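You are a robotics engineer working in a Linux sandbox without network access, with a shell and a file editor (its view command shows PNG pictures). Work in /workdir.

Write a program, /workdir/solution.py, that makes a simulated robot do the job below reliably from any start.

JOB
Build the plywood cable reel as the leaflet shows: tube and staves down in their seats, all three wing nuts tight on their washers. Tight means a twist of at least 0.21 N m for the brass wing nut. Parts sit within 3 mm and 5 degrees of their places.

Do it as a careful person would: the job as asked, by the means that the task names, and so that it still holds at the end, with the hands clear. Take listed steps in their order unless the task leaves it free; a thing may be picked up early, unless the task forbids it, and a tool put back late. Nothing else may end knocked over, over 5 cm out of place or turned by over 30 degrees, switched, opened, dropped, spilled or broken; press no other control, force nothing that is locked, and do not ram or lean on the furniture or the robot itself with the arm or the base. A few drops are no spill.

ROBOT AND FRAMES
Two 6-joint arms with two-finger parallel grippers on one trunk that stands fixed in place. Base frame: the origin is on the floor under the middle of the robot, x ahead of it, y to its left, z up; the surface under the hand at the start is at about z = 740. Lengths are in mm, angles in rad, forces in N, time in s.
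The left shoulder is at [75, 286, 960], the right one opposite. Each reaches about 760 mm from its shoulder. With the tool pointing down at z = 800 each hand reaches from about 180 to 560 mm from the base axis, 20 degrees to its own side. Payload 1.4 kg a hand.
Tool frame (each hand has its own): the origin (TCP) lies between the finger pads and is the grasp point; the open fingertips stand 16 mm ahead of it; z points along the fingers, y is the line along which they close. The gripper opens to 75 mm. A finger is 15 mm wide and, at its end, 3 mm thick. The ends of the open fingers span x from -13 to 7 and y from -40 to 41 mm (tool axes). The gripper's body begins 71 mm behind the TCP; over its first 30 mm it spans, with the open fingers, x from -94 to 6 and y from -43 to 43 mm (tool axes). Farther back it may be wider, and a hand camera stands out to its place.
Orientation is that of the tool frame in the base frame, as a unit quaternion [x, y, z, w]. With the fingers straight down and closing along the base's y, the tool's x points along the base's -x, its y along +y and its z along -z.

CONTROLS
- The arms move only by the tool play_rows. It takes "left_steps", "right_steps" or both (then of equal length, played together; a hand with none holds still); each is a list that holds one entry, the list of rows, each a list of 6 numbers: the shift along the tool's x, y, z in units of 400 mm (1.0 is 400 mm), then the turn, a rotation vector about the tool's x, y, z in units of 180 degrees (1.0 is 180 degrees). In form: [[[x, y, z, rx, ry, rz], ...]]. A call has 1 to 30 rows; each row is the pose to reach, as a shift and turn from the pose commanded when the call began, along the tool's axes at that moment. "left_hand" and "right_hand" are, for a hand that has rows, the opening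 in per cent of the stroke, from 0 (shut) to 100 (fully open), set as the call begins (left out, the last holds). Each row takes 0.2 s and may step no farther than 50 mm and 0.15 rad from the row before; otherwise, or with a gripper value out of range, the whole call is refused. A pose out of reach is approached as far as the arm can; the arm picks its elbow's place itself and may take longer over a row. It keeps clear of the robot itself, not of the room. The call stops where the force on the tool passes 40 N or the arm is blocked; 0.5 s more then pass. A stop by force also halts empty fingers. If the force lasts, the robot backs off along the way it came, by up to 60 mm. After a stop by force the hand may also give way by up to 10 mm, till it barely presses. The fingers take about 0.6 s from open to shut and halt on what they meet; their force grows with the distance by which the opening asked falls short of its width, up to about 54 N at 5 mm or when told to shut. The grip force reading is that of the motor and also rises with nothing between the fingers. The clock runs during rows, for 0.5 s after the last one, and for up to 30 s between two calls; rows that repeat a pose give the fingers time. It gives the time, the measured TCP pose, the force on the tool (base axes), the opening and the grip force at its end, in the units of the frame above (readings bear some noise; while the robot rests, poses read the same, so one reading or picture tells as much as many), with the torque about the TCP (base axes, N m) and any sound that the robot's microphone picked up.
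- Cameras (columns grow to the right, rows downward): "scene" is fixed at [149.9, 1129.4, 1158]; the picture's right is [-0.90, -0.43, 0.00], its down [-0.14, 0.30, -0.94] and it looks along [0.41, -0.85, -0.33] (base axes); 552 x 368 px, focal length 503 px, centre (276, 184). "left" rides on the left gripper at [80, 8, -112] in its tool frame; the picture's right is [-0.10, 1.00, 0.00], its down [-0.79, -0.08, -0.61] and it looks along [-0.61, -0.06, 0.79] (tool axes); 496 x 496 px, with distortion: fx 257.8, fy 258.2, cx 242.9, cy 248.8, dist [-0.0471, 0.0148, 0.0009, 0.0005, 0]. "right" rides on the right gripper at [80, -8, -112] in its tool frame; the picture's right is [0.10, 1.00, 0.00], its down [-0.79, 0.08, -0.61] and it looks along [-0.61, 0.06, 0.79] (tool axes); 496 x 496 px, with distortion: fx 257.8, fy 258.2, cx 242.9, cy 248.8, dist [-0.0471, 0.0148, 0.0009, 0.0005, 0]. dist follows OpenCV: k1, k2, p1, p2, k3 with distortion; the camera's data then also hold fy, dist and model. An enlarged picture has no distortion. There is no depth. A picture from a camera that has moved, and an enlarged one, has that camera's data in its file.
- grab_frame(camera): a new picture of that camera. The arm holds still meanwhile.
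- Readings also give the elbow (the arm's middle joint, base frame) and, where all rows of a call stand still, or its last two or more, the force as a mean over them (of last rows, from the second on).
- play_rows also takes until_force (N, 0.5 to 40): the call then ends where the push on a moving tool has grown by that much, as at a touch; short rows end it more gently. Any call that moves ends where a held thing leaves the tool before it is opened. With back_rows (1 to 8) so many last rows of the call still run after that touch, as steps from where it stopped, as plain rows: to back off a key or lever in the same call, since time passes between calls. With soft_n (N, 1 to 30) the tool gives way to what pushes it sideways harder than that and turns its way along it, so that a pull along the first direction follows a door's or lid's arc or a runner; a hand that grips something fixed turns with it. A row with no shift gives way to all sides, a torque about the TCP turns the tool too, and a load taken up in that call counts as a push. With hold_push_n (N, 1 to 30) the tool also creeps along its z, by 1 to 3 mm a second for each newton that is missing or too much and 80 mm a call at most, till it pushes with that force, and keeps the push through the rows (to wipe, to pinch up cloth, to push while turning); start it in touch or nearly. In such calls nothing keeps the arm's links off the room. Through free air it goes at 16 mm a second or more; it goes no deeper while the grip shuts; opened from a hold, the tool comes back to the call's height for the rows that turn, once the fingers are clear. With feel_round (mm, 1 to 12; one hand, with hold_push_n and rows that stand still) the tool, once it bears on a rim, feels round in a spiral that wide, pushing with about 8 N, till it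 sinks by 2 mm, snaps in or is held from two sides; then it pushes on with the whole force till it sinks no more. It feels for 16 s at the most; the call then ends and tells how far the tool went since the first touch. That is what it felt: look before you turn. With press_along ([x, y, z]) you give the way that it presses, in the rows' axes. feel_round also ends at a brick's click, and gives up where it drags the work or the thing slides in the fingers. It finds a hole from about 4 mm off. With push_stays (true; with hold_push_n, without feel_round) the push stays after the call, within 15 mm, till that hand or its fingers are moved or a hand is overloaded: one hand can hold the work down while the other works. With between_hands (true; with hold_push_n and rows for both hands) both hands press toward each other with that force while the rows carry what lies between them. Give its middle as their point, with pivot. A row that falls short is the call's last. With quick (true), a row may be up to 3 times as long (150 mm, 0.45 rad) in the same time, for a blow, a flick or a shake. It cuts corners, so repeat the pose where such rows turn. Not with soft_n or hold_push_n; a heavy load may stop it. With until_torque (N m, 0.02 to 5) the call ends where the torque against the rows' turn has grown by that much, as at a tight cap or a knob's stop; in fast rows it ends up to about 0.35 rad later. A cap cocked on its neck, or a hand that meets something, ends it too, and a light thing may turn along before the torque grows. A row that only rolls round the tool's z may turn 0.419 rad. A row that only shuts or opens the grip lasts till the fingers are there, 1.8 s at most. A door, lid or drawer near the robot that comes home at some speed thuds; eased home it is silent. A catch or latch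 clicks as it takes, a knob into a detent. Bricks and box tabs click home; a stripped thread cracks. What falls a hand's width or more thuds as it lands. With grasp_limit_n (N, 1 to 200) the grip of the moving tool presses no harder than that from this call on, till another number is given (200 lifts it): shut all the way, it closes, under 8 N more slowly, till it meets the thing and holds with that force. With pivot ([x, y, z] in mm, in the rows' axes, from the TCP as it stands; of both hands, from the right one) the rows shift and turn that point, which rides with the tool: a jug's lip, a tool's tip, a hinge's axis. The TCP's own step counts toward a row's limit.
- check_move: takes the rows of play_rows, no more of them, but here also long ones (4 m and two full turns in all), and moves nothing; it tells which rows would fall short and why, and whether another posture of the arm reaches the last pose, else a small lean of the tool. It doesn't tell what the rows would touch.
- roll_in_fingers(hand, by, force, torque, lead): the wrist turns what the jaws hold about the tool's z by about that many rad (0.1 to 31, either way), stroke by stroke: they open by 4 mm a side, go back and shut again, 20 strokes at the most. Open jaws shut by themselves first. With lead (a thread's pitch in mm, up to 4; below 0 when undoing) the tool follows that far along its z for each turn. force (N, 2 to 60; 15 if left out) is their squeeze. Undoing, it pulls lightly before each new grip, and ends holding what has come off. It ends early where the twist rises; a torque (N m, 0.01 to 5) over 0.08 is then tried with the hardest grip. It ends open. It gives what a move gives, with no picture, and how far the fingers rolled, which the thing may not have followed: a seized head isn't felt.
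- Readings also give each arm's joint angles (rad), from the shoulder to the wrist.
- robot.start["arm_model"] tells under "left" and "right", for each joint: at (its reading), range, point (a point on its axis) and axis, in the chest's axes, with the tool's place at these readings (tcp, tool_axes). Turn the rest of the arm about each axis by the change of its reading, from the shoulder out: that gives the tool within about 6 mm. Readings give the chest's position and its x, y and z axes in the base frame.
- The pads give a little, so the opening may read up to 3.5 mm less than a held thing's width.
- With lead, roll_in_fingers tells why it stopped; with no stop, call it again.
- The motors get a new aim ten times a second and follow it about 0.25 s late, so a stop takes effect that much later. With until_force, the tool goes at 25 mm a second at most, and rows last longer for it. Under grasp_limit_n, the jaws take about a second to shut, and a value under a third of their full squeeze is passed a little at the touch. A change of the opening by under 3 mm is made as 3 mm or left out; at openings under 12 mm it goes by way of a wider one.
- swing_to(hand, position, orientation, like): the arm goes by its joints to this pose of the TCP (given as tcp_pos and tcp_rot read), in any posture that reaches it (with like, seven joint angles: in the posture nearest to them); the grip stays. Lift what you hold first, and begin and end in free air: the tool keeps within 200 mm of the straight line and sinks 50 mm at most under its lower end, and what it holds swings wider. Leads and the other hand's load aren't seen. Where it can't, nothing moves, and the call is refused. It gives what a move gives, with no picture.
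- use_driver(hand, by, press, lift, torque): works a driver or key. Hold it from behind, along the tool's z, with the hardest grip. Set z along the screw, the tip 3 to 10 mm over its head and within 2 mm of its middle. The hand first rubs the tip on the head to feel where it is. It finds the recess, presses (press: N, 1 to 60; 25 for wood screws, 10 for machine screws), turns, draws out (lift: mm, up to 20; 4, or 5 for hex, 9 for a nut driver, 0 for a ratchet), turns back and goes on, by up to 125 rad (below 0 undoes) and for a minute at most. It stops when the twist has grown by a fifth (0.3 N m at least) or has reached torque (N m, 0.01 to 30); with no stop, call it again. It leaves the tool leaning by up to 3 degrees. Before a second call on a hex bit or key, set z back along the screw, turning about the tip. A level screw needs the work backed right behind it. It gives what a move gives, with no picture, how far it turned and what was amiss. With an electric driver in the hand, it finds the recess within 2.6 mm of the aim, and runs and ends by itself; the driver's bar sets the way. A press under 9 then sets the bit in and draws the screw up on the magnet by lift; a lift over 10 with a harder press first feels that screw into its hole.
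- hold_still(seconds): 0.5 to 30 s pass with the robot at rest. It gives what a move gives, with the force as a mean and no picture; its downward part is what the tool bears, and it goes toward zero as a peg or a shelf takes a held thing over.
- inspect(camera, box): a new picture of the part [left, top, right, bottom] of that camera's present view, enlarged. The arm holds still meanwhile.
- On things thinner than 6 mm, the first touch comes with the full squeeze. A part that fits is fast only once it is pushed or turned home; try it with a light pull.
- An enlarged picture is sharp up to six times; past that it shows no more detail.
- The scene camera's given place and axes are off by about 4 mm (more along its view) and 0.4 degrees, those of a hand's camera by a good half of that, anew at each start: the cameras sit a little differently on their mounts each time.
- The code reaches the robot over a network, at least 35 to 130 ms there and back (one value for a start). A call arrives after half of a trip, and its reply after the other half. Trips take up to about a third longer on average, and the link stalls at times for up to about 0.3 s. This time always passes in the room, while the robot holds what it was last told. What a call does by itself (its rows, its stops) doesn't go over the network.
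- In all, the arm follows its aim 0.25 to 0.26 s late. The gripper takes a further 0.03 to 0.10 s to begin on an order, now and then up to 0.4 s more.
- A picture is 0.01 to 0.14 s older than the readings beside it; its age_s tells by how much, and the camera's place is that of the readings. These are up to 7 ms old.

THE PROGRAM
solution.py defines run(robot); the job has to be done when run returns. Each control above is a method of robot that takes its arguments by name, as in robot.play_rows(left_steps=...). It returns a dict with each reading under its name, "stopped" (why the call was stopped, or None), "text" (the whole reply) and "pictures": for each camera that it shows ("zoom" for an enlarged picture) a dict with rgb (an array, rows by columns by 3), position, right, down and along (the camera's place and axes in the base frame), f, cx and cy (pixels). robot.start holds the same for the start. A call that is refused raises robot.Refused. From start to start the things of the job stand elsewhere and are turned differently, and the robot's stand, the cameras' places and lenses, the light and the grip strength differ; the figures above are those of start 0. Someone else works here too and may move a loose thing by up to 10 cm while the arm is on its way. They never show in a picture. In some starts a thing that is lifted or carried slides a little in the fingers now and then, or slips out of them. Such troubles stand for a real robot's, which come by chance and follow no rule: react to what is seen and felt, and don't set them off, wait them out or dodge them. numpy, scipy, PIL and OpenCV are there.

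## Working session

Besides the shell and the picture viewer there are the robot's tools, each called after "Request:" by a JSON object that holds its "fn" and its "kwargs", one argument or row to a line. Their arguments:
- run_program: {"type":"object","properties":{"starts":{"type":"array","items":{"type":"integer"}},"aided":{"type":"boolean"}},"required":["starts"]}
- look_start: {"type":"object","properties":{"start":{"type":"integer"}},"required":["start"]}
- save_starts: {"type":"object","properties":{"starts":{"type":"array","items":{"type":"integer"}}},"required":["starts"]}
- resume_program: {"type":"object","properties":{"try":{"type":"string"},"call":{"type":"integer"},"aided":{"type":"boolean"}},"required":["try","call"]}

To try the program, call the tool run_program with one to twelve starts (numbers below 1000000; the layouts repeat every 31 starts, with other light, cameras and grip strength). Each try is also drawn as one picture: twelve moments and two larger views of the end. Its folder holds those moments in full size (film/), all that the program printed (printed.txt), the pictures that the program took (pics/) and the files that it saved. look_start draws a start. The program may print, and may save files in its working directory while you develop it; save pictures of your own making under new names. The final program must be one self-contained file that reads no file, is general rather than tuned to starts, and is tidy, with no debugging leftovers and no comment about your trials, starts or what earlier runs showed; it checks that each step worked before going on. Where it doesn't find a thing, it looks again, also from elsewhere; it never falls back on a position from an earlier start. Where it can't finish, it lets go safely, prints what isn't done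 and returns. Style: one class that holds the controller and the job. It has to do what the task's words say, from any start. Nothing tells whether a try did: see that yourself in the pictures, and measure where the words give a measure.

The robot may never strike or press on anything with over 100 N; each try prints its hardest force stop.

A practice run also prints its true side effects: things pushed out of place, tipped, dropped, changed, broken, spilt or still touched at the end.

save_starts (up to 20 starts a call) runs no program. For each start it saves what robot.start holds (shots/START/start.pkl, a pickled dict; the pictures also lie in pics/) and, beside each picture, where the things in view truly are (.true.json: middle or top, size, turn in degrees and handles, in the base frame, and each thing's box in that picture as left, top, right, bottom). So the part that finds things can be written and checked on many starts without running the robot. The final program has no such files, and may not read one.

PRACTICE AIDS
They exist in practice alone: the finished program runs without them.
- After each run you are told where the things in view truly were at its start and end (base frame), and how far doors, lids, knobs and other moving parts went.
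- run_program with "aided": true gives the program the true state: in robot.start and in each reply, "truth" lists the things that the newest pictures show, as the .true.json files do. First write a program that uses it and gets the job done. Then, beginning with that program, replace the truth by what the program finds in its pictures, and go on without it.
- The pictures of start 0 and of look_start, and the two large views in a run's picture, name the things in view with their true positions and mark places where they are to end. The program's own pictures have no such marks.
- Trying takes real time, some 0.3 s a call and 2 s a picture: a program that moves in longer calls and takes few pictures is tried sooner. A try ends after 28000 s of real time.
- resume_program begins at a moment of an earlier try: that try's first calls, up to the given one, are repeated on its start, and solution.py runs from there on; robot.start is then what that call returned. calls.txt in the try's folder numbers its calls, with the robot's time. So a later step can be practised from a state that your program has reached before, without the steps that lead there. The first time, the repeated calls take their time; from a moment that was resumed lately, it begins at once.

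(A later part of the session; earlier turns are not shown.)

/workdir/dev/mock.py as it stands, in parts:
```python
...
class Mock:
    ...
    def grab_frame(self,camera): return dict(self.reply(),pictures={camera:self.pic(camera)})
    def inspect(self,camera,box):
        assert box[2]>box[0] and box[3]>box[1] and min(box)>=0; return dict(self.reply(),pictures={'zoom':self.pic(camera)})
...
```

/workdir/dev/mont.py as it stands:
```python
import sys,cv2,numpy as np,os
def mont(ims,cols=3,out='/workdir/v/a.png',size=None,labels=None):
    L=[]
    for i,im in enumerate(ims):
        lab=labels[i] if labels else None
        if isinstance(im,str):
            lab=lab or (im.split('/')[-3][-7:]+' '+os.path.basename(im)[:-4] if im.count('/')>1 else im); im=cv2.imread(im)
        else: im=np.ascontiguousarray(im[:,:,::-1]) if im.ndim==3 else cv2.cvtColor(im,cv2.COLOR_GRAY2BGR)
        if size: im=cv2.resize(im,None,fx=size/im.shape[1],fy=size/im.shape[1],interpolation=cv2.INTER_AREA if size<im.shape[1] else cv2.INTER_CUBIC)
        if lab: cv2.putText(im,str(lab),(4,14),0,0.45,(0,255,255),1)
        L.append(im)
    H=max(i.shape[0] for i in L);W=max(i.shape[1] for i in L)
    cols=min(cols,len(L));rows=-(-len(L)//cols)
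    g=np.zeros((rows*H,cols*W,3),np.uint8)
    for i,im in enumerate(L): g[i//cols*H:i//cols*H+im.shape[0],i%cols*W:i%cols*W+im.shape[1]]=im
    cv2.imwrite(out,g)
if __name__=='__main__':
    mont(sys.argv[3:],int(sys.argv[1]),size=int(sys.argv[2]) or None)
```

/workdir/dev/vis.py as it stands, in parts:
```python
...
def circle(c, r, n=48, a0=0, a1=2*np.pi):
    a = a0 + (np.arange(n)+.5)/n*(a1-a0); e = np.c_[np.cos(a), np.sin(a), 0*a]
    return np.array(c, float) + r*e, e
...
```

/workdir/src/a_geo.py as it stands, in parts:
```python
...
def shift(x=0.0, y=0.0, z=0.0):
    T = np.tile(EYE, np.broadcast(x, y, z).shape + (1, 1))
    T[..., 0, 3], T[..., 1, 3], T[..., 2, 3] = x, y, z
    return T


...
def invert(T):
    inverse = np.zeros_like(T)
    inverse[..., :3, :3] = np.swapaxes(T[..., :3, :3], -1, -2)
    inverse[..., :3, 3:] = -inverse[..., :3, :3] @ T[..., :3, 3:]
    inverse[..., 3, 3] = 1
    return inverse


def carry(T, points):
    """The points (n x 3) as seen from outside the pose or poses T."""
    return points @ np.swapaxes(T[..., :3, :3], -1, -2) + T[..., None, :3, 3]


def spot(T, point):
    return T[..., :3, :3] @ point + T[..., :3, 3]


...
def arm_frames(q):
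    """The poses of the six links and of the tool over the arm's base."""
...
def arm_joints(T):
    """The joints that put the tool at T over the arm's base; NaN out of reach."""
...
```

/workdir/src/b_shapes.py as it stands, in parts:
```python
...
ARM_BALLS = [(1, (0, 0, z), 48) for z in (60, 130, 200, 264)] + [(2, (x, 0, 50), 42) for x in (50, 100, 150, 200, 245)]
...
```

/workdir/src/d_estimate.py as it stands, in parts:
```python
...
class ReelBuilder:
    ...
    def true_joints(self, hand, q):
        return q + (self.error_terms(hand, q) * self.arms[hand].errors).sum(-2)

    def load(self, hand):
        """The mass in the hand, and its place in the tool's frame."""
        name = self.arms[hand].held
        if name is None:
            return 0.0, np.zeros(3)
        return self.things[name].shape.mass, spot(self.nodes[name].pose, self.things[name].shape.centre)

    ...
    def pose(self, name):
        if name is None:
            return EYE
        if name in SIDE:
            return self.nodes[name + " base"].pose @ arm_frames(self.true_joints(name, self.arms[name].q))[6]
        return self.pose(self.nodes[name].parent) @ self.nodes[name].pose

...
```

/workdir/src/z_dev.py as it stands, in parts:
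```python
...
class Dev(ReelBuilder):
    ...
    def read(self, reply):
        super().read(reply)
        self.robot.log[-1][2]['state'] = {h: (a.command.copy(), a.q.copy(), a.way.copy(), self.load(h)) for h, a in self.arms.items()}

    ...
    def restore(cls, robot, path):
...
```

Request:
{"fn": "run_program", "kwargs": {
  "starts": [110,117,81,82],
  "aided": false
}}

```text
start 110: the program ran to its end; ended at 1185 s after 721 calls; force stops 0; side effects: none; picture: runs/045_start110/film.png
truly, at the start (base frame, mm): bottom flange with tie rods middle [517.0, 119.0, 820.0], turned -80.0 degrees; arbor tube middle [741.0, 93.0, 808.0], turned 159.0 degrees; drum stave middle [426.0, -290.0, 803.0], turned 179.0 degrees; drum stave middle [496.0, -269.0, 803.0], turned 1.0 degrees; drum stave middle [646.0, -396.0, 803.0], turned 180.0 degrees; top flange middle [592.0, 535.0, 763.0], turned -150.0 degrees; hub plate middle [611.0, -141.0, 748.0], turned -166.0 degrees; wide washer middle [412.0, -93.0, 757.0], turned -87.0 degrees; wide washer middle [414.0, -137.0, 757.0], turned -87.0 degrees; wide washer middle [416.0, -181.0, 757.0], turned -87.0 degrees; brass wing nut middle [339.0, -271.0, 745.0], turned 109.0 degrees; brass wing nut middle [492.0, -169.0, 745.0], turned 43.0 degrees; brass wing nut middle [385.0, -190.0, 753.0], turned 101.0 degrees; hardware board middle [379.0, -138.0, 748.0], turned -87.0 degrees
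truly, at the end (base frame, mm): bottom flange with tie rods middle [430.0, 174.0, 820.0], turned -67.0 degrees; arbor tube middle [430.0, 174.0, 814.0], turned 56.0 degrees; top flange middle [430.0, 173.0, 875.0], turned 173.0 degrees; hub plate middle [429.0, 174.0, 892.0], turned 173.0 degrees; wide washer middle [424.0, 127.0, 887.0], turned -48.0 degrees; wide washer middle [473.0, 193.0, 887.0], turned -46.0 degrees; wide washer middle [391.0, 202.0, 887.0], turned -155.0 degrees; brass wing nut middle [391.0, 203.0, 897.0], turned -179.0 degrees; brass wing nut middle [474.0, 193.0, 897.0], turned -166.0 degrees; brass wing nut middle [424.0, 126.0, 897.0], turned -159.0 degrees; flange rest middle [612.0, 439.0, 752.0], turned -69.0 degrees; hardware board middle [381.0, -136.0, 748.0], turned -86.0 degrees
the stave 1 has slid in the fingers
the jaws missed the hub
the hub is not where it was
the board has been pushed
the reel is built and its nuts are tight

start 117: the program ran to its end; ended at 1157 s after 745 calls; force stops 0; side effects: none; picture: runs/045_start117/film.png
truly, at the start (base frame, mm): bottom flange with tie rods middle [537.0, 257.0, 820.0], turned -84.0 degrees; arbor tube middle [731.0, 408.0, 808.0], turned 126.0 degrees; drum stave middle [352.0, -219.0, 803.0], turned 5.0 degrees; drum stave middle [458.0, -129.0, 803.0], turned 48.0 degrees; drum stave middle [657.0, -179.0, 803.0], turned -119.0 degrees; top flange middle [495.0, 578.0, 768.0], turned -98.0 degrees; hub plate middle [651.0, -13.0, 748.0], turned -59.0 degrees; wide washer middle [448.0, 53.0, 757.0], turned -90.0 degrees; wide washer middle [448.0, 9.0, 757.0], turned -90.0 degrees; wide washer middle [447.0, -35.0, 757.0], turned -90.0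 degrees; brass wing nut middle [523.0, -12.0, 745.0], turned 31.0 degrees; brass wing nut middle [321.0, 138.0, 745.0], turned -112.0 degrees; brass wing nut middle [336.0, 14.0, 749.0], turned 139.0 degrees; hardware board middle [413.0, 9.0, 748.0], turned -90.0 degrees
truly, at the end (base frame, mm): bottom flange with tie rods middle [442.0, 273.0, 820.0], turned -77.0 degrees; arbor tube middle [441.0, 273.0, 814.0], turned 19.0 degrees; drum stave middle [405.0, 312.0, 809.0], turned 134.0 degrees; drum stave middle [494.0, 285.0, 809.0], turned 14.0 degrees; drum stave middle [426.0, 221.0, 809.0], turned -107.0 degrees; top flange middle [441.0, 273.0, 875.0], turned -77.0 degrees; hub plate middle [443.0, 273.0, 892.0], turned -76.0 degrees; wide washer middle [428.0, 227.0, 887.0], turned -75.0 degrees; wide washer middle [489.0, 284.0, 887.0], turned -138.0 degrees; wide washer middle [409.0, 307.0, 887.0], turned 179.0 degrees; brass wing nut middle [489.0, 284.0, 897.0], turned -142.0 degrees; brass wing nut middle [428.0, 227.0, 897.0], turned -154.0 degrees; brass wing nut middle [409.0, 308.0, 897.0], turned 34.0 degrees; flange rest middle [495.0, 578.0, 752.0], turned -98.0 degrees
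the board has been pushed
the board has been pushed
the reel is built and its nuts are tight

start 81: the program ran to its end; ended at 1115 s after 688 calls; force stops 0; side effects: none; picture: runs/045_start81/film.png
truly, at the start (base frame, mm): bottom flange with tie rods middle [473.0, 249.0, 820.0], turned -88.0 degrees; arbor tube middle [684.0, 176.0, 808.0], turned -90.0 degrees; drum stave middle [528.0, -297.0, 803.0], turned -72.0 degrees; drum stave middle [483.0, -122.0, 803.0], turned -83.0 degrees; drum stave middle [657.0, -125.0, 803.0], turned 63.0 degrees; top flange middle [470.0, 595.0, 764.0], turned -132.0 degrees; hub plate middle [534.0, 27.0, 748.0], turned -91.0 degrees; wide washer middle [402.0, 42.0, 757.0], turned -87.0 degrees; wide washer middle [404.0, -2.0, 757.0], turned -87.0 degrees; wide washer middle [407.0, -46.0, 757.0], turned -87.0 degrees; brass wing nut middle [272.0, 58.0, 745.0], turned 22.0 degrees; brass wing nut middle [277.0, 314.0, 745.0], turned -102.0 degrees; brass wing nut middle [386.0, -331.0, 745.0], turned -27.0 degrees; hardware board middle [369.0, -4.0, 748.0], turned -87.0 degrees
truly, at the end (base frame, mm): bottom flange with tie rods middle [427.0, 249.0, 820.0], turned -90.0 degrees; arbor tube middle [426.0, 249.0, 814.0], turned -18.0 degrees; drum stave middle [481.0, 249.0, 809.0], turned 1.0 degrees; drum stave middle [400.0, 202.0, 809.0], turned -120.0 degrees; drum stave middle [399.0, 295.0, 809.0], turned 121.0 degrees; top flange middle [427.0, 249.0, 875.0], turned 150.0 degrees; hub plate middle [426.0, 248.0, 892.0], turned -90.0 degrees; wide washer middle [475.0, 249.0, 887.0], turned -25.0 degrees; wide washer middle [403.0, 207.0, 887.0], turned -85.0 degrees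; wide washer middle [403.0, 291.0, 887.0], turned -45.0 degrees; brass wing nut middle [403.0, 207.0, 897.0], turned -139.0 degrees; brass wing nut middle [402.0, 290.0, 897.0], turned -127.0 degrees; brass wing nut middle [475.0, 249.0, 897.0], turned -151.0 degrees; flange rest middle [488.0, 512.0, 752.0], turned -65.0 degrees
   TEXT 38 the left forearm leant on something, up to 7 N
   TEXT 40 the left forearm leant on something, up to 7 N
   TEXT 41 the left forearm leant on something, up to 6 N
the nut 1 doesn't look right in the fingers
the reel is built and its nuts are tight

start 82: the program ran to its end; ended at 1064 s after 692 calls; force stops 0; side effects: none; picture: runs/045_start82/film.png
truly, at the start (base frame, mm): bottom flange with tie rods middle [460.0, 209.0, 820.0], turned 2.0 degrees; arbor tube middle [649.0, 292.0, 808.0], turned -135.0 degrees; drum stave middle [339.0, -207.0, 803.0], turned 21.0 degrees; drum stave middle [512.0, -305.0, 803.0], turned 9.0 degrees; drum stave middle [649.0, -257.0, 803.0], turned 5.0 degrees; top flange middle [486.0, 539.0, 768.0], turned -82.0 degrees; hub plate middle [585.0, -16.0, 748.0], turned 82.0 degrees; wide washer middle [383.0, 6.0, 757.0], turned -82.0 degrees; wide washer middle [389.0, -38.0, 757.0], turned -82.0 degrees; wide washer middle [395.0, -81.0, 757.0], turned -82.0 degrees; brass wing nut middle [501.0, -150.0, 745.0], turned 13.0 degrees; brass wing nut middle [478.0, -89.0, 745.0], turned -153.0 degrees; brass wing nut middle [434.0, -166.0, 745.0], turned 153.0 degrees; hardware board middle [354.0, -42.0, 748.0], turned -82.0 degrees
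truly, at the end (base frame, mm): bottom flange with tie rods middle [435.0, 208.0, 820.0], turned -1.0 degrees; arbor tube middle [435.0, 208.0, 814.0], turned -89.0 degrees; drum stave middle [436.0, 262.0, 809.0], turned 89.0 degrees; drum stave middle [388.0, 181.0, 809.0], turned -151.0 degrees; top flange middle [436.0, 208.0, 875.0], turned -1.0 degrees; hub plate middle [436.0, 208.0, 892.0], turned 119.0 degrees; wide washer middle [394.0, 185.0, 887.0], turned -96.0 degrees; wide washer middle [477.0, 183.0, 887.0], turned -140.0 degrees; wide washer middle [436.0, 256.0, 887.0], turned -31.0 degrees; brass wing nut middle [476.0, 184.0, 897.0], turned -159.0 degrees; brass wing nut middle [393.0, 185.0, 897.0], turned -159.0 degrees; brass wing nut middle [436.0, 256.0, 897.0], turned -136.0 degrees; flange rest middle [486.0, 539.0, 752.0], turned -82.0 degrees
the board has been pushed
the reel was not where it had been
the reel is built and its nuts are tight
```

```bash
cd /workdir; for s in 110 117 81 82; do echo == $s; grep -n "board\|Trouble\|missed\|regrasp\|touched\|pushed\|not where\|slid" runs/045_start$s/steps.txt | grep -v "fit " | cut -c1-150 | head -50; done
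```

```text
== 110
13:!! the stave 1 has slid in the fingers
41:!! the jaws missed the hub
44:!! the hub is not where it was
54:[246 389s] board 0.56 [2.01 0.78 0.  ] 2.18
61:[274 421s] board 0.61 [1.46 1.77 0.  ] 2.8
68:[303 455s] board 0.65 [0.44 2.88 0.  ] 3.27
112:[460 724s] board 0.72 [2.16 7.49 0.  ] 8.71
113:!! the board has been pushed
115:[463 728s] board 0.67 [-0.49 -0.    0.  ] 0.57
157:[598 965s] board 0.79 [ 0.41 -2.69  0.  ] 2.76
== 117
4:[36 69s] board 0.66 [-0.72 -0.83  0.  ] 1.69
49:[259 375s] board 0.55 [ 4.08 -1.45  0.  ] 6.19
50:!! the board has been pushed
52:[262 378s] board 0.54 [-0.3  -0.36  0.  ] 0.59
59:[289 408s] board 0.64 [-0.3  -7.31  0.  ] 7.63
60:!! the board has been pushed
62:[292 411s] board 0.6 [-0.72  0.08  0.  ] 1.2
64:[313 432s] washer 0 touched 1.77
71:[325 445s] board 0.67 [0.67 1.34 0.  ] 1.89
152:[605 918s] board 0.64 [ 0.82 -4.09  0.  ] 4.45
== 81
50:[228 326s] board 0.56 [-0.39 -0.1   0.  ] 0.44
57:[255 359s] board 0.56 [-0.6  -1.56  0.  ] 2.18
64:[280 387s] board 0.55 [ 0.56 -2.9   0.  ] 3.6
== 82
44:[233 325s] board 0.65 [-1.47  1.55  0.  ] 2.32
51:[258 354s] board 0.63 [-1.89 -4.04  0.  ] 5.64
52:!! the board has been pushed
54:[261 359s] board 0.68 [ 0.62 -0.02  0.  ] 0.69
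56:[281 380s] washer 1 touched 1.85
63:[293 394s] board 0.69 [0.65 1.3  0.  ] 2.02
103:[451 649s] nut 0 regrasp [ 2.83 -0.17 15.24]
108:!! the reel was not where it had been
```

View /workdir/runs/045_start81/film.png

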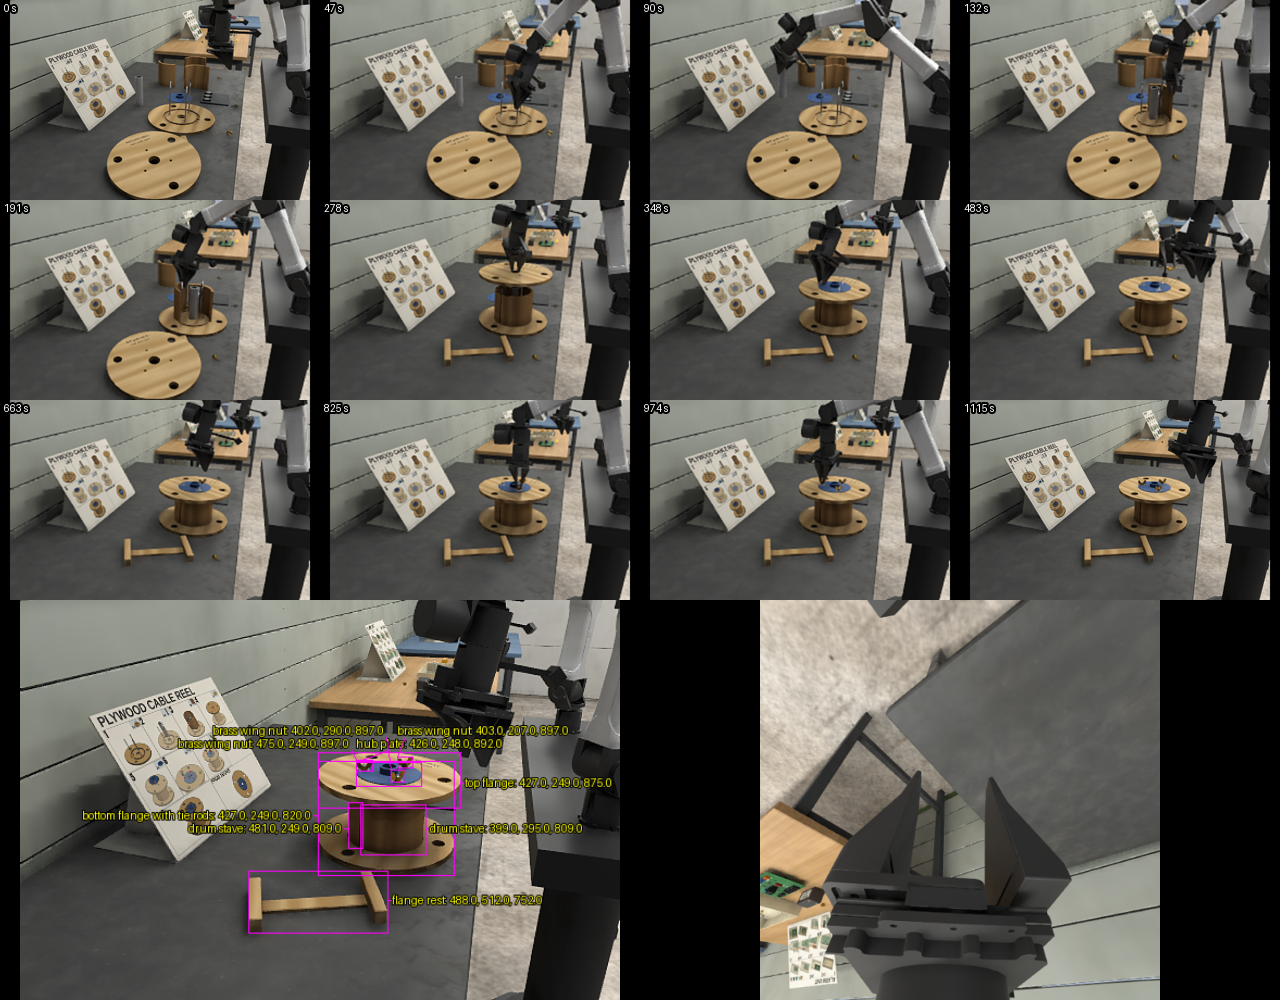

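```bash
cd /workdir; head -14 runs/045_start81/steps.txt | cut -c1-160; cat dev/lg.py | head -30; python3 dev/lg.py 045_start81 30 48 left 2>&1 | cut -c1-220; sed -n 105,187p src/a_geo.py
```

```text
[21 17s] survey 
[32 50s] stationed [422. 245. 747.]
[32 50s] plan nut 1 l4/8
!!    TEXT 38 the left forearm leant on something, up to 7 N
!!    TEXT 40 the left forearm leant on something, up to 7 N
!!    TEXT 41 the left forearm leant on something, up to 6 N
[42 66s] plan nut 1 l370/4
[48 77s] END nut 1 
[48 77s] plan tube l235/4
[55 90s] plan tube l528/4
[65 102s] tube lowered 5.46
[66 104s] tube pressed -0.07
[70 108s] tube seated True [ 0.36  0.51  0.21 -0.03 -0.09 -0.01] 0.23
[70 108s] END tube done
# lg.py run first last [hand] : one line per call
import pickle,sys,numpy as np
np.set_printoptions(precision=1,suppress=True,linewidth=200)
d=pickle.load(open('/workdir/runs/%s/log.pkl'%sys.argv[1],'rb')); a,b=int(sys.argv[2]),int(sys.argv[3]); h=sys.argv[4] if len(sys.argv)>4 else 'left'
n0=d.get('n0',0)
for i,(n,k,r) in enumerate(d['log'],n0+1):
    if a<=i<=b:
        if 'left_tcp_pos' in r:
            print(i,n[:4],len(k.get(h+'_steps',[[]])[0]),k.get(h+'_hand','') and round(k[h+'_hand']*.75),np.array(r[h+'_tcp_pos']),'F',np.array(r[h+'_ft_force']),'o',r[h+'_opening'],r[h+'_grip_force'],r['stopped'] or '')
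        else:
            print(i,n[:4],' '.join('%s q%.2f s%.0f n%d'%(f['name'],f['quality'],f['surprise'],len(f['good'])) for f in d['fits'] if f['n']==i))
30 play 1 30 [398.2 289.3 826.7] F [ 3.2 -0.1 -1.2] o 30.0 0.1 
31 play 9  [391.6 275.4 873.3] F [ 0.4  0.6 -4.5] o 30.0 0.2 
32 insp reel q0.77 s0 n297
33 play 18 47 [273.8 314.2 807.8] F [ 0.4 -2.   3.1] o 47.0 0.0 
34 insp nut 1 q0.95 s1 n98
35 play 9  [279.5 316.6 762.6] F [-0.3 -1.1  2.6] o 47.0 0.1 
36 play 2  [278.3 315.8 762.9] F [ 3.7  0.5 -3.2] o 47.0 0.0 
37 play 2  [278.7 315.1 762.6] F [ 0.3  0.  -0.9] o 47.0 0.1 
38 play 5  [271.6 315.  755.2] F [-3.4  0.8  6.1] o 47.0 0.0 
39 insp nut 1 q0.91 s1 n102
40 play 1 0.0 [271.6 314.5 755.1] F [-5.1  0.2  7.7] o 31.6 27.9 
41 play 10  [272.2 315.2 807.1] F [-0.5  0.3 -3.4] o 31.6 28.0 
42 insp nut 1 q0.95 s1 n76
43 play 8  [299.  487.  808.4] F [-5.  -3.6  1.8] o 31.6 28.4 
44 insp nut 1 q0.99 s0 n76
45 play 9  [303.7 487.9 764.6] F [-0.3  1.1  2.4] o 31.6 27.9 
46 play 5  [298.3 484.5 755.5] F [-2.6 -1.7  4.9] o 31.6 27.7 
47 play 1 47 [299.6 482.7 755.9] F [0.5 0.2 0.9] o 46.7 0.1 
48 play 9  [298.5 483.8 806.4] F [ 0.2 -1.3 -3.3] o 46.7 0.1 
# ---------------------------------------------------------------- the arm
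# Joints: base yaw, shoulder, elbow, wrist pitch, wrist yaw, roll; signed so that both arms share one model.

SIDE = {"left": 1, "right": -1}
LOWEST = np.array([-2.0, -1.536, -1.12, -1.536, -1.536, -2.059])
HIGHEST = np.array([2.0, 2.059, 1.483, 1.536, 1.536, 2.059])
STIFFNESS = np.array([80.0, 80.0, 80.0, 10.0, 10.0, 10.0])
JOINT_AXES = "zyyyzx"
LINKS = [shift(), shift(20), shift(0, 0, 264), shift(245, 0, 60), shift(74), shift()]
FLANGE_TO_TOOL = shift(166.3, 0, -44) @ turn("y", PI / 2)
LINK_MASSES = [0.15, 1.3, 1.0, 0.45, 0.4, 0.6]
LINK_CENTRES = np.array([[0, 0, -10], [0, 0, 132], [125, 0, 53], [55, 0, 16], [1, 0, 0], [71, 0, -4.0]])


def arm_frames(q):
    """The poses of the six links and of the tool over the arm's base."""
    frames, T = [], EYE
    for i in range(6):
        T = T @ LINKS[i] @ turn(JOINT_AXES[i], q[..., i])
        frames.append(T)
    return frames + [T @ FLANGE_TO_TOOL]


def arm_screws(q):
    """The twist of the tool, in its own axes, for a unit turn of each joint (6 x 6)."""
    frames = arm_frames(q)
    seen = invert(frames[6]) @ np.array(frames[:6])
    axes = np.array([T[:3, "xyz".index(a)] for T, a in zip(seen, JOINT_AXES)])
    return np.vstack([np.cross(seen[:, :3, 3], axes).T, axes.T])


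def arm_joints(T):
    """The joints that put the tool at T over the arm's base; NaN out of reach."""
    wrist = T[..., :3, 3] - 166.3 * T[..., :3, 2] - 44 * T[..., :3, 0]
    base = np.arctan2(wrist[..., 1], wrist[..., 0])
    T = turn("z", -base) @ T
    yaw = np.arcsin(np.clip(T[..., 1, 2], -1, 1))
    pitch = wrap(np.arctan2(-T[..., 2, 2], T[..., 0, 2]) - PI / 3) + PI / 3
    out = np.hypot(wrist[..., 0], wrist[..., 1]) - 20 - 74 * np.cos(pitch)
    height = wrist[..., 2] + 74 * np.sin(pitch)
    span = np.hypot(out, height)
    cosine = (264 ** 2 + span ** 2 - 245 ** 2 - 60 ** 2) / (2 * 264 * span)
    shoulder = np.arctan2(out, height) - np.arccos(np.where(np.abs(cosine) < 1, cosine, np.nan))
    forearm = np.arctan2(264 * np.cos(shoulder) - height, out - 264 * np.sin(shoulder)) + np.arctan2(60, 245)
    T = turn("z", -yaw) @ turn("y", -pitch) @ T
    roll = np.arctan2(T[..., 1, 0], -T[..., 2, 0])
    return np.stack([base, shoulder, wrap(forearm - shoulder), wrap(pitch - forearm), yaw, roll], -1)


def subdivided(start, end, pace):
    """The fewest even rows from one set of joints to another that keep within pace times a row's limits."""
    for count in range(1, 200):
        rows = np.linspace(start, end, count + 1)
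        tools = arm_frames(rows)[6]
        steps = untwist(invert(tools[:-1]) @ tools[1:])
        if max(norm(steps[:, :3]).max() / 48, norm(steps[:, 3:]).max() / 0.146) < pace:
            break
    return rows[1:]


def joint_slack(q):
    """How far the nearest joint is from its end; negative out of reach."""
    return np.nan_to_num(np.minimum(q - LOWEST, HIGHEST - q).min(-1), nan=-1.0)


def weight_torques(q, mass=0.0, centre=np.zeros(3)):
    """The joint torques (N m) that the arm's own weight exerts, and those of a mass at a point of the tool."""
    frames = arm_frames(q)
    places = [spot(T, c) for T, c in zip(frames, LINK_CENTRES)]
    load = spot(frames[6], centre)
    own, carried = [], []
    for i, name in enumerate(JOINT_AXES):
        origin, lever = frames[i][..., :3, 3], np.cross(frames[i][..., :3, "xyz".index(name)], UP) * 9.81e-3
        own.append(sum(m * dot(p - origin, lever) for m, p in zip(LINK_MASSES[i:], places[i:])))
        carried.append(mass * dot(load - origin, lever))
    return np.stack(own, -1), np.stack(carried, -1)


def pointing(position, heading, lean=0.0, roll=0.0):
    """The tool pointing down, leaning outward in the direction heading, and rolled about its own z."""
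    return shift(*position) @ turn("z", heading) @ turn("y", PI - lean) @ turn("z", roll)
```

```bash
cd /workdir; grep -l "leant" runs/*/printed.txt runs/*/steps.txt 2>/dev/null | head -20; grep -h "TEXT" runs/0[34]*/printed.txt | sed 's/TEXT [0-9]*//' | sort | uniq -c | sort -rn | head; sed -n '/the gripper/,$p' src/b_shapes.py; ls runs/045_start81/film | head -20
```

```text
runs/045_start81/printed.txt
runs/045_start81/steps.txt
      6     heard: thud
      4     left hand out of reach, approached as far as the arm can: row 1 (row 1: the arm would me
      3     right hand out of reach, approached as far as the arm can: row 1 (row 1: the arm can't t
      2     the left forearm leant on something, up to 7 N
      1     the left forearm leant on something, up to 6 N
      1     right hand out of reach, approached as far as the arm can: row 8 (row 8: the arm would m
      1     right hand out of reach, approached as far as the arm can: row 4 (row 4: the arm would m
      1     right hand out of reach, approached as far as the arm can: row 3 (row 3: the arm would m
      1     right hand out of reach, approached as far as the arm can: row 2 (row 2: the arm would m
      1     right hand out of reach, approached as far as the arm can: row 15 (row 15: the arm would
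# ---------------------------------------------------------------- the gripper

FINGER_SECTIONS = [(16, -5.6, 3), (5, -16, 5), (-11, -31, 8.5), (-25, -44, 14), (-38, -58, 19), (-51, -94, 26),
                   (-71, -94, 26)]
ARM_BALLS = [(1, (0, 0, z), 48) for z in (60, 130, 200, 264)] + [(2, (x, 0, 50), 42) for x in (50, 100, 150, 200, 245)]
ARM_BALLS += [(3, (30, 0, 10), 40), (3, (74, 0, 42), 36), (4, (0, 0, 0), 38), (5, (40, 0, 0), 36), (5, (72, 0, 0), 42)]


def gripper_pieces(opening):
    """The corners of the convex pieces of the gripper, in the tool's frame."""
    pieces = []
    for side in (-1, 1):
        rims = [[(x, side * (opening / 2 + y), z) for x in (6, back) for y in (0, thickness)]
                for z, back, thickness in FINGER_SECTIONS]
        pieces += [np.array(a + b) for a, b in zip(rims, rims[1:])]
    for xs, ys, zs in (((-94, 6), (-44, 44), (-86, -71)), ((-73, -15), (-29, 29), (-170, -86))):
        pieces.append(np.array([(x, y, z) for x in xs for y in ys for z in zs], float))
    return pieces


@lru_cache(maxsize=None)
def gripper_balls(hand, opening):
    """Balls (x, y, z, radius) that cover the gripper and its camera; they are small near the fingertips."""
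    balls = []
    depths, backs, thicknesses = np.array(FINGER_SECTIONS)[::-1].T
    for z in (16, 12, 7, 1, -6, -14, -23, -33, -44, -56, -67):
        back, thickness = np.interp(z, depths, backs), np.interp(z, depths, thicknesses)
        radius = thickness / 2
        count = int((6 - back - thickness) / max(4.0, 0.8 * thickness)) + 2
        for x in np.linspace(6 - radius, back + radius, count):
            balls += [(x, side * (opening / 2 + radius), min(z, FINGERTIP - radius), radius) for side in (-1, 1)]
    balls += [(x, y, -79, 14) for x in np.linspace(-82, -6, 5) for y in (-33, -11, 11, 33)]
    balls += [(x, 8 * SIDE[hand], -118, 9) for x in (0, 18, 36, 54)] + [(82, 8 * SIDE[hand], -118, 16)]
    return np.array(balls)


00_0s.png
01_47s.png
02_90s.png
03_132s.png
04_191s.png
05_278s.png
06_348s.png
07_483s.png
08_663s.png
09_825s.png
10_974s.png
11_1115s.png
```

```bash
cd /workdir; cat > /tmp/f1.py <<'E'
exec(open('/workdir/dev/replay.py').read())
print=_print
np.set_printoptions(precision=2,suppress=True,linewidth=200)
d=pickle.load(open('/workdir/runs/045_start81/log.pkl','rb'))
for i,(n,k,r) in enumerate(d['log'],1):
    if 33<=i<=48 and 'left_tcp_pos' in r:
        T=shift(*r['left_tcp_pos']); T[:3,:3]=Rotation.from_quat(r['left_tcp_rot']).as_matrix()
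        B=shift(60,300,960); q=arm_joints(invert(B)@T); F=arm_frames(q)
        print(i,q,'z',T[:3,2],'x',T[:3,0],'elbow',(B@F[2])[:3,3].round(),'j4',(B@F[3])[:3,3].round(),'j5',(B@F[4])[:3,3].round(),'leant' in r['text'])
        if i==38: print(r['text'])
E
python3 /tmp/f1.py; grep -n "def strain" -A12 src/*.py; grep -n "GUARD_CORNER\|PLATFORM_FRONT\|TRUNK_CORNER" src/d_estimate.py src/b_shapes.py | head
```

```text
33 [ 0.01  0.19  0.8   0.58 -0.    0.28] z [ 0.01 -0.   -1.  ] x [-0.97  0.26 -0.01] elbow [ 129.  301. 1219.] j4 [ 315.  303. 1048.] j5 [315. 303. 974.] False
35 [ 0.02  0.34  0.85  0.35 -0.    0.29] z [ 0.03 -0.   -1.  ] x [-0.96  0.27 -0.03] elbow [ 167.  302. 1209.] j4 [ 314.  305. 1004.] j5 [317. 305. 930.] False
36 [ 0.02  0.33  0.86  0.35 -0.    0.29] z [ 0.03 -0.   -1.  ] x [-0.96  0.27 -0.03] elbow [ 166.  302. 1210.] j4 [ 313.  304. 1004.] j5 [315. 304. 930.] False
37 [ 0.01  0.33  0.86  0.35 -0.    0.29] z [ 0.03 -0.   -1.  ] x [-0.96  0.27 -0.03] elbow [ 166.  301. 1209.] j4 [ 313.  304. 1004.] j5 [315. 304. 930.] False
38 [ 0.01  0.37  0.86  0.34 -0.    0.29] z [-0. -0. -1.] x [-0.96  0.27 -0.  ] elbow [ 175.  302. 1206.] j4 [314. 304. 996.] j5 [314. 304. 922.] True
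t: 62.0
left_tcp_pos: [271.6, 315.0, 755.2]
left_tcp_rot: [0.137, 0.991, -0.002, 0.0]
left_ft_force: [-3.4, 0.8, 6.1]
left_ft_torque: [-0.05, -0.12, -0.02]
left_opening: 47.0
left_grip_force: 0.0
left_joint angles: [-0.014, 0.37, 0.0, 2.429, 0.344, 1.567, -0.288]
left_elbow: [176.0, 302.0, 1205.9]
right_tcp_pos: [264.7, -443.2, 998.9]
right_tcp_rot: [0.297, 0.95, -0.033, 0.095]
right_ft_force: [2.7, -2.2, 1.2]
right_ft_torque: [-0.03, 0.09, 0.03]
right_opening: 75.1
right_grip_force: 0.0
right_joint angles: [-0.606, -0.101, 0.0, 1.831, 1.21, 1.578, 0.0]
right_elbow: [55.0, -296.1, 1223.0]
left joints allow a turn about the tool's z of: [1.745, -2.443]
the left forearm leant on something, up to 7 N
chest position: [0.0, 0.1, 959.9]
chest axes: [[1.0, 0.0, 0.0002], [0.0, 1.0, 0.0], [-0.0002, 0.0, 1.0]]
40 [ 0.01  0.37  0.86  0.35 -0.01  0.29] z [-0.   -0.01 -1.  ] x [-0.96  0.27  0.  ] elbow [ 176.  302. 1206.] j4 [315. 304. 995.] j5 [314. 304. 921.] True
41 [ 0.02  0.19  0.8   0.58 -0.    0.29] z [ 0. -0. -1.] x [-0.96  0.27 -0.  ] elbow [ 129.  301. 1219.] j4 [ 314.  304. 1048.] j5 [314. 304. 974.] True
43 [ 0.62  0.47  0.39  0.71 -0.01  0.3 ] z [ 0.   -0.01 -1.  ] x [-0.95 -0.31 -0.  ] elbow [ 173.  382. 1195.] j4 [ 340.  502. 1049.] j5 [340. 502. 975.] False
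45 [ 0.62  0.58  0.43  0.54 -0.01  0.29] z [ 0.02  0.01 -1.  ] x [-0.95 -0.32 -0.02] elbow [ 194.  395. 1181.] j4 [ 341.  500. 1006.] j5 [342. 501. 932.] False
46 [ 0.62  0.61  0.43  0.54 -0.01  0.3 ] z [-0.01 -0.01 -1.  ] x [-0.95 -0.32  0.01] elbow [ 199.  399. 1176.] j4 [342. 501. 995.] j5 [341. 501. 921.] False
47 [ 0.61  0.61  0.43  0.54 -0.    0.29] z [-0.01 -0.01 -1.  ] x [-0.95 -0.31  0.01] elbow [ 200.  398. 1177.] j4 [344. 499. 996.] j5 [343. 498. 922.] False
48 [ 0.62  0.48  0.39  0.72 -0.01  0.29] z [-0.01 -0.01 -1.  ] x [-0.95 -0.32  0.01] elbow [ 176.  382. 1194.] j4 [ 342.  501. 1046.] j5 [342. 500. 972.] False
src/d_estimate.py:75:def strain(q):
src/d_estimate.py-76-    """The cost of coming near the end of a joint, or near the straight elbow, where small moves can't be controlled."""
src/d_estimate.py-77-    return 4 * np.clip(1 - joint_slack(q) / 0.3, 0, 1) ** 2 + 40 * np.fmax(-0.62 - q[..., 2], 0) ** 2
src/d_estimate.py-78-
src/d_estimate.py-79-
src/d_estimate.py-80-class ReelBuilder:
src/d_estimate.py-81-    """Keeps one joint estimate of the arms' errors and the things' poses, and builds the reel with it."""
src/d_estimate.py-82-
src/d_estimate.py-83-    def __init__(self, robot):
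src/d_estimate.py-84-        self.robot = robot
src/d_estimate.py-85-        self.rng = np.random.default_rng(0)
src/d_estimate.py-86-        self.shapes = {kind: make() for kind, make in KINDS.items()}
src/d_estimate.py-87-        self.covariance = np.zeros((0, 0))
src/d_estimate.py:35:PLATFORM_FRONT = 125.0
src/d_estimate.py:36:TRUNK_CORNER = np.array([86.0, 95.0])
src/d_estimate.py:38:GUARD_CORNER = np.array([174.0, 858.0])
```

```bash
cd /workdir; cp solution.py /tmp/sol045.py; cat > solution.py <<'E'
def run(robot):
    robot.grab_frame(camera="scene")
    robot.inspect(camera="scene", box=[280, 0, 552, 260])
    robot.inspect(camera="scene", box=[330, 130, 480, 250])
    robot.grab_frame(camera="left")
    print(robot.hold_still(seconds=0.5)["text"][-400:])
E
```

```text
(no output)
```

Request:
{"fn": "resume_program", "kwargs": {
  "try": "045_start81",
  "call": 40,
  "aided": false
}}

```text
start 81: the program ran to its end; ended at 65 s after 5 calls; force stops 0; side effects: rl nut1 is still touched; rl base is still touched; picture: runs/046_start81/film.png
truly, at the start (base frame, mm): bottom flange with tie rods middle [473.0, 249.0, 820.0], turned -88.0 degrees; arbor tube middle [684.0, 176.0, 808.0], turned -90.0 degrees; drum stave middle [528.0, -297.0, 803.0], turned -72.0 degrees; drum stave middle [483.0, -122.0, 803.0], turned -83.0 degrees; drum stave middle [657.0, -125.0, 803.0], turned 63.0 degrees; top flange middle [470.0, 595.0, 764.0], turned -132.0 degrees; hub plate middle [534.0, 27.0, 748.0], turned -91.0 degrees; wide washer middle [402.0, 42.0, 757.0], turned -87.0 degrees; wide washer middle [404.0, -2.0, 757.0], turned -87.0 degrees; wide washer middle [407.0, -46.0, 757.0], turned -87.0 degrees; brass wing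 nut middle [272.0, 58.0, 745.0], turned 22.0 degrees; brass wing nut middle [277.0, 314.0, 745.0], turned -102.0 degrees; brass wing nut middle [386.0, -331.0, 745.0], turned -27.0 degrees; hardware board middle [369.0, -4.0, 748.0], turned -87.0 degrees
truly, at the end (base frame, mm): bottom flange with tie rods middle [427.0, 249.0, 820.0], turned -89.0 degrees; arbor tube middle [684.0, 176.0, 808.0], turned -90.0 degrees; drum stave middle [528.0, -297.0, 803.0], turned -72.0 degrees; drum stave middle [483.0, -122.0, 803.0], turned -83.0 degrees; drum stave middle [657.0, -125.0, 803.0], turned 63.0 degrees; top flange middle [470.0, 595.0, 764.0], turned -132.0 degrees; hub plate middle [534.0, 27.0, 748.0], turned -91.0 degrees; wide washer middle [402.0, 42.0, 757.0], turned -87.0 degrees; wide washer middle [404.0, -2.0, 757.0], turned -87.0 degrees; wide washer middle [407.0, -46.0, 757.0], turned -87.0 degrees; brass wing nut middle [272.0, 58.0, 745.0], turned 22.0 degrees; brass wing nut middle [277.0, 314.0, 745.0], turned -102.0 degrees; brass wing nut middle [386.0, -331.0, 745.0], turned -27.0 degrees; flange rest middle [488.0, 512.0, 752.0], turned -65.0 degrees; hardware board middle [369.0, -4.0, 748.0], turned -87.0 degrees
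rce: [3.0, -1.3, 1.8]
right_mean force: [3.2, -1.69, 1.67]
right_ft_torque: [-0.05, 0.12, 0.03]
right_opening: 75.1
right_grip_force: 0.0
right_joint angles: [-0.606, -0.101, 0.0, 1.831, 1.21, 1.578, 0.0]
right_elbow: [54.0, -296.0, 1223.0]
the left forearm leant on something, up to 6 N
chest position: [0.0, -0.0, 959.9]
chest axes: [[1.0, 0.0, 0.0002], [0.0, 1.0, 0.0001], [-0.0002, -0.0001, 1.0]]
```

```bash
cd /workdir; cp /tmp/sol045.py solution.py; ls runs/046_start81/pics/*.png; python3 dev/mont.py 2 700 $(ls runs/046_start81/pics/*.png | tail -4)
```

```text
runs/046_start81/pics/049_scene.png
runs/046_start81/pics/050_zoom.png
runs/046_start81/pics/051_zoom.png
runs/046_start81/pics/052_left.png
```

View /workdir/v/a.png

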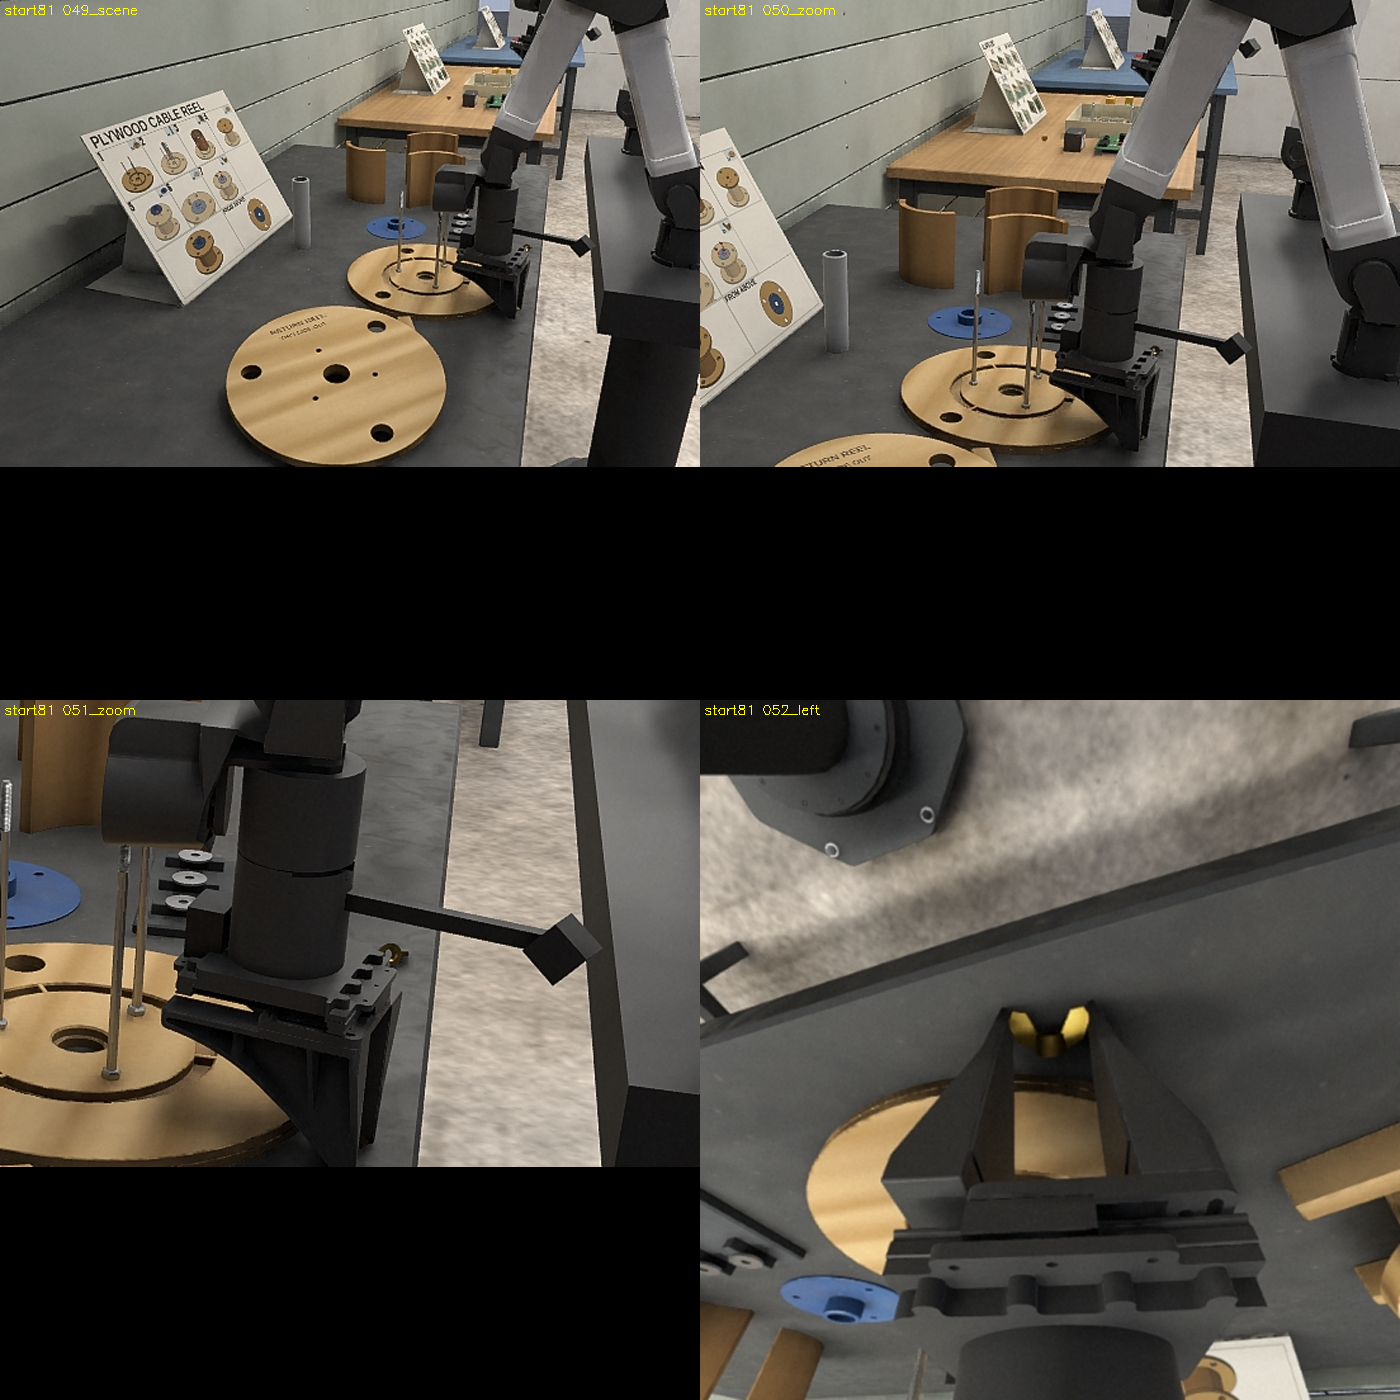

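```bash
cd /workdir; ls runs/045_start81/snap* | head -4; cat > /tmp/f2.py <<'E'
exec(open('/workdir/dev/replay.py').read())
import json
print=_print
class R: n=0; t=0
snaps=sorted(glob.glob('/workdir/runs/045_start81/snap*'))
b=Dev.restore(R(),[s for s in snaps if int(s[-8:-4])>=48][0])
d=pickle.load(open('/workdir/runs/045_start81/log.pkl','rb')); r=d['log'][39][2]
T=shift(*r['left_tcp_pos']); T[:3,:3]=Rotation.from_quat(r['left_tcp_rot']).as_matrix()
q=arm_joints(invert(b.arms['left'].base)@T)
im=cv2.imread('/workdir/runs/046_start81/pics/050_zoom.png'); j=json.load(open('/workdir/runs/046_start81/pics/050_zoom.json')); print(j.keys(),im.shape)
S=3; im=cv2.resize(im,None,fx=S,fy=S,interpolation=cv2.INTER_CUBIC); im=cv2.convertScaleAbs(im,alpha=1.8)
C=b.pose('scene camera'); 
cam=j if 'f' in j else j['camera']
f,cx,cy=cam['f'],cam['cx'],cam['cy']
def pr(p):
    c=carry(invert(C),np.atleast_2d(p))[0]; return (int((f*c[0]/c[2]+cx)*S),int((f*c[1]/c[2]+cy)*S)),f/c[2]*S
frames=[b.nodes['left base'].pose@F for F in arm_frames(b.true_joints('left',q))]
for i,at,rad in ARM_BALLS+[(3,(74,0,64),34)]:
    p,s=pr(spot(frames[i],np.array(at,float))); cv2.circle(im,p,int(rad*s),(0,255,0) if at!=(74,0,64) else (0,0,255),1)
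for k in range(3):
    p,s=pr(b.pose('rod %d'%k)[:3,3]); cv2.circle(im,p,4,(255,0,255),-1); print(spot(invert(frames[3]),b.pose('rod %d'%k)[:3,3]))
cv2.imwrite('/workdir/v/a.png',im[:,400:])
E
python3 /tmp/f2.py
```

```text
runs/045_start81/snap_0021.pkl
runs/045_start81/snap_0032.pkl
runs/045_start81/snap_0048.pkl
runs/045_start81/snap_0070.pkl
dict_keys(['position', 'right', 'down', 'along', 'f', 'cx', 'cy', 'age_s']) (368, 552, 3)
[ 94.14 -15.52  86.01]
[ 94.07 -98.66  85.78]
[ 93.72 -57.29 157.89]
```

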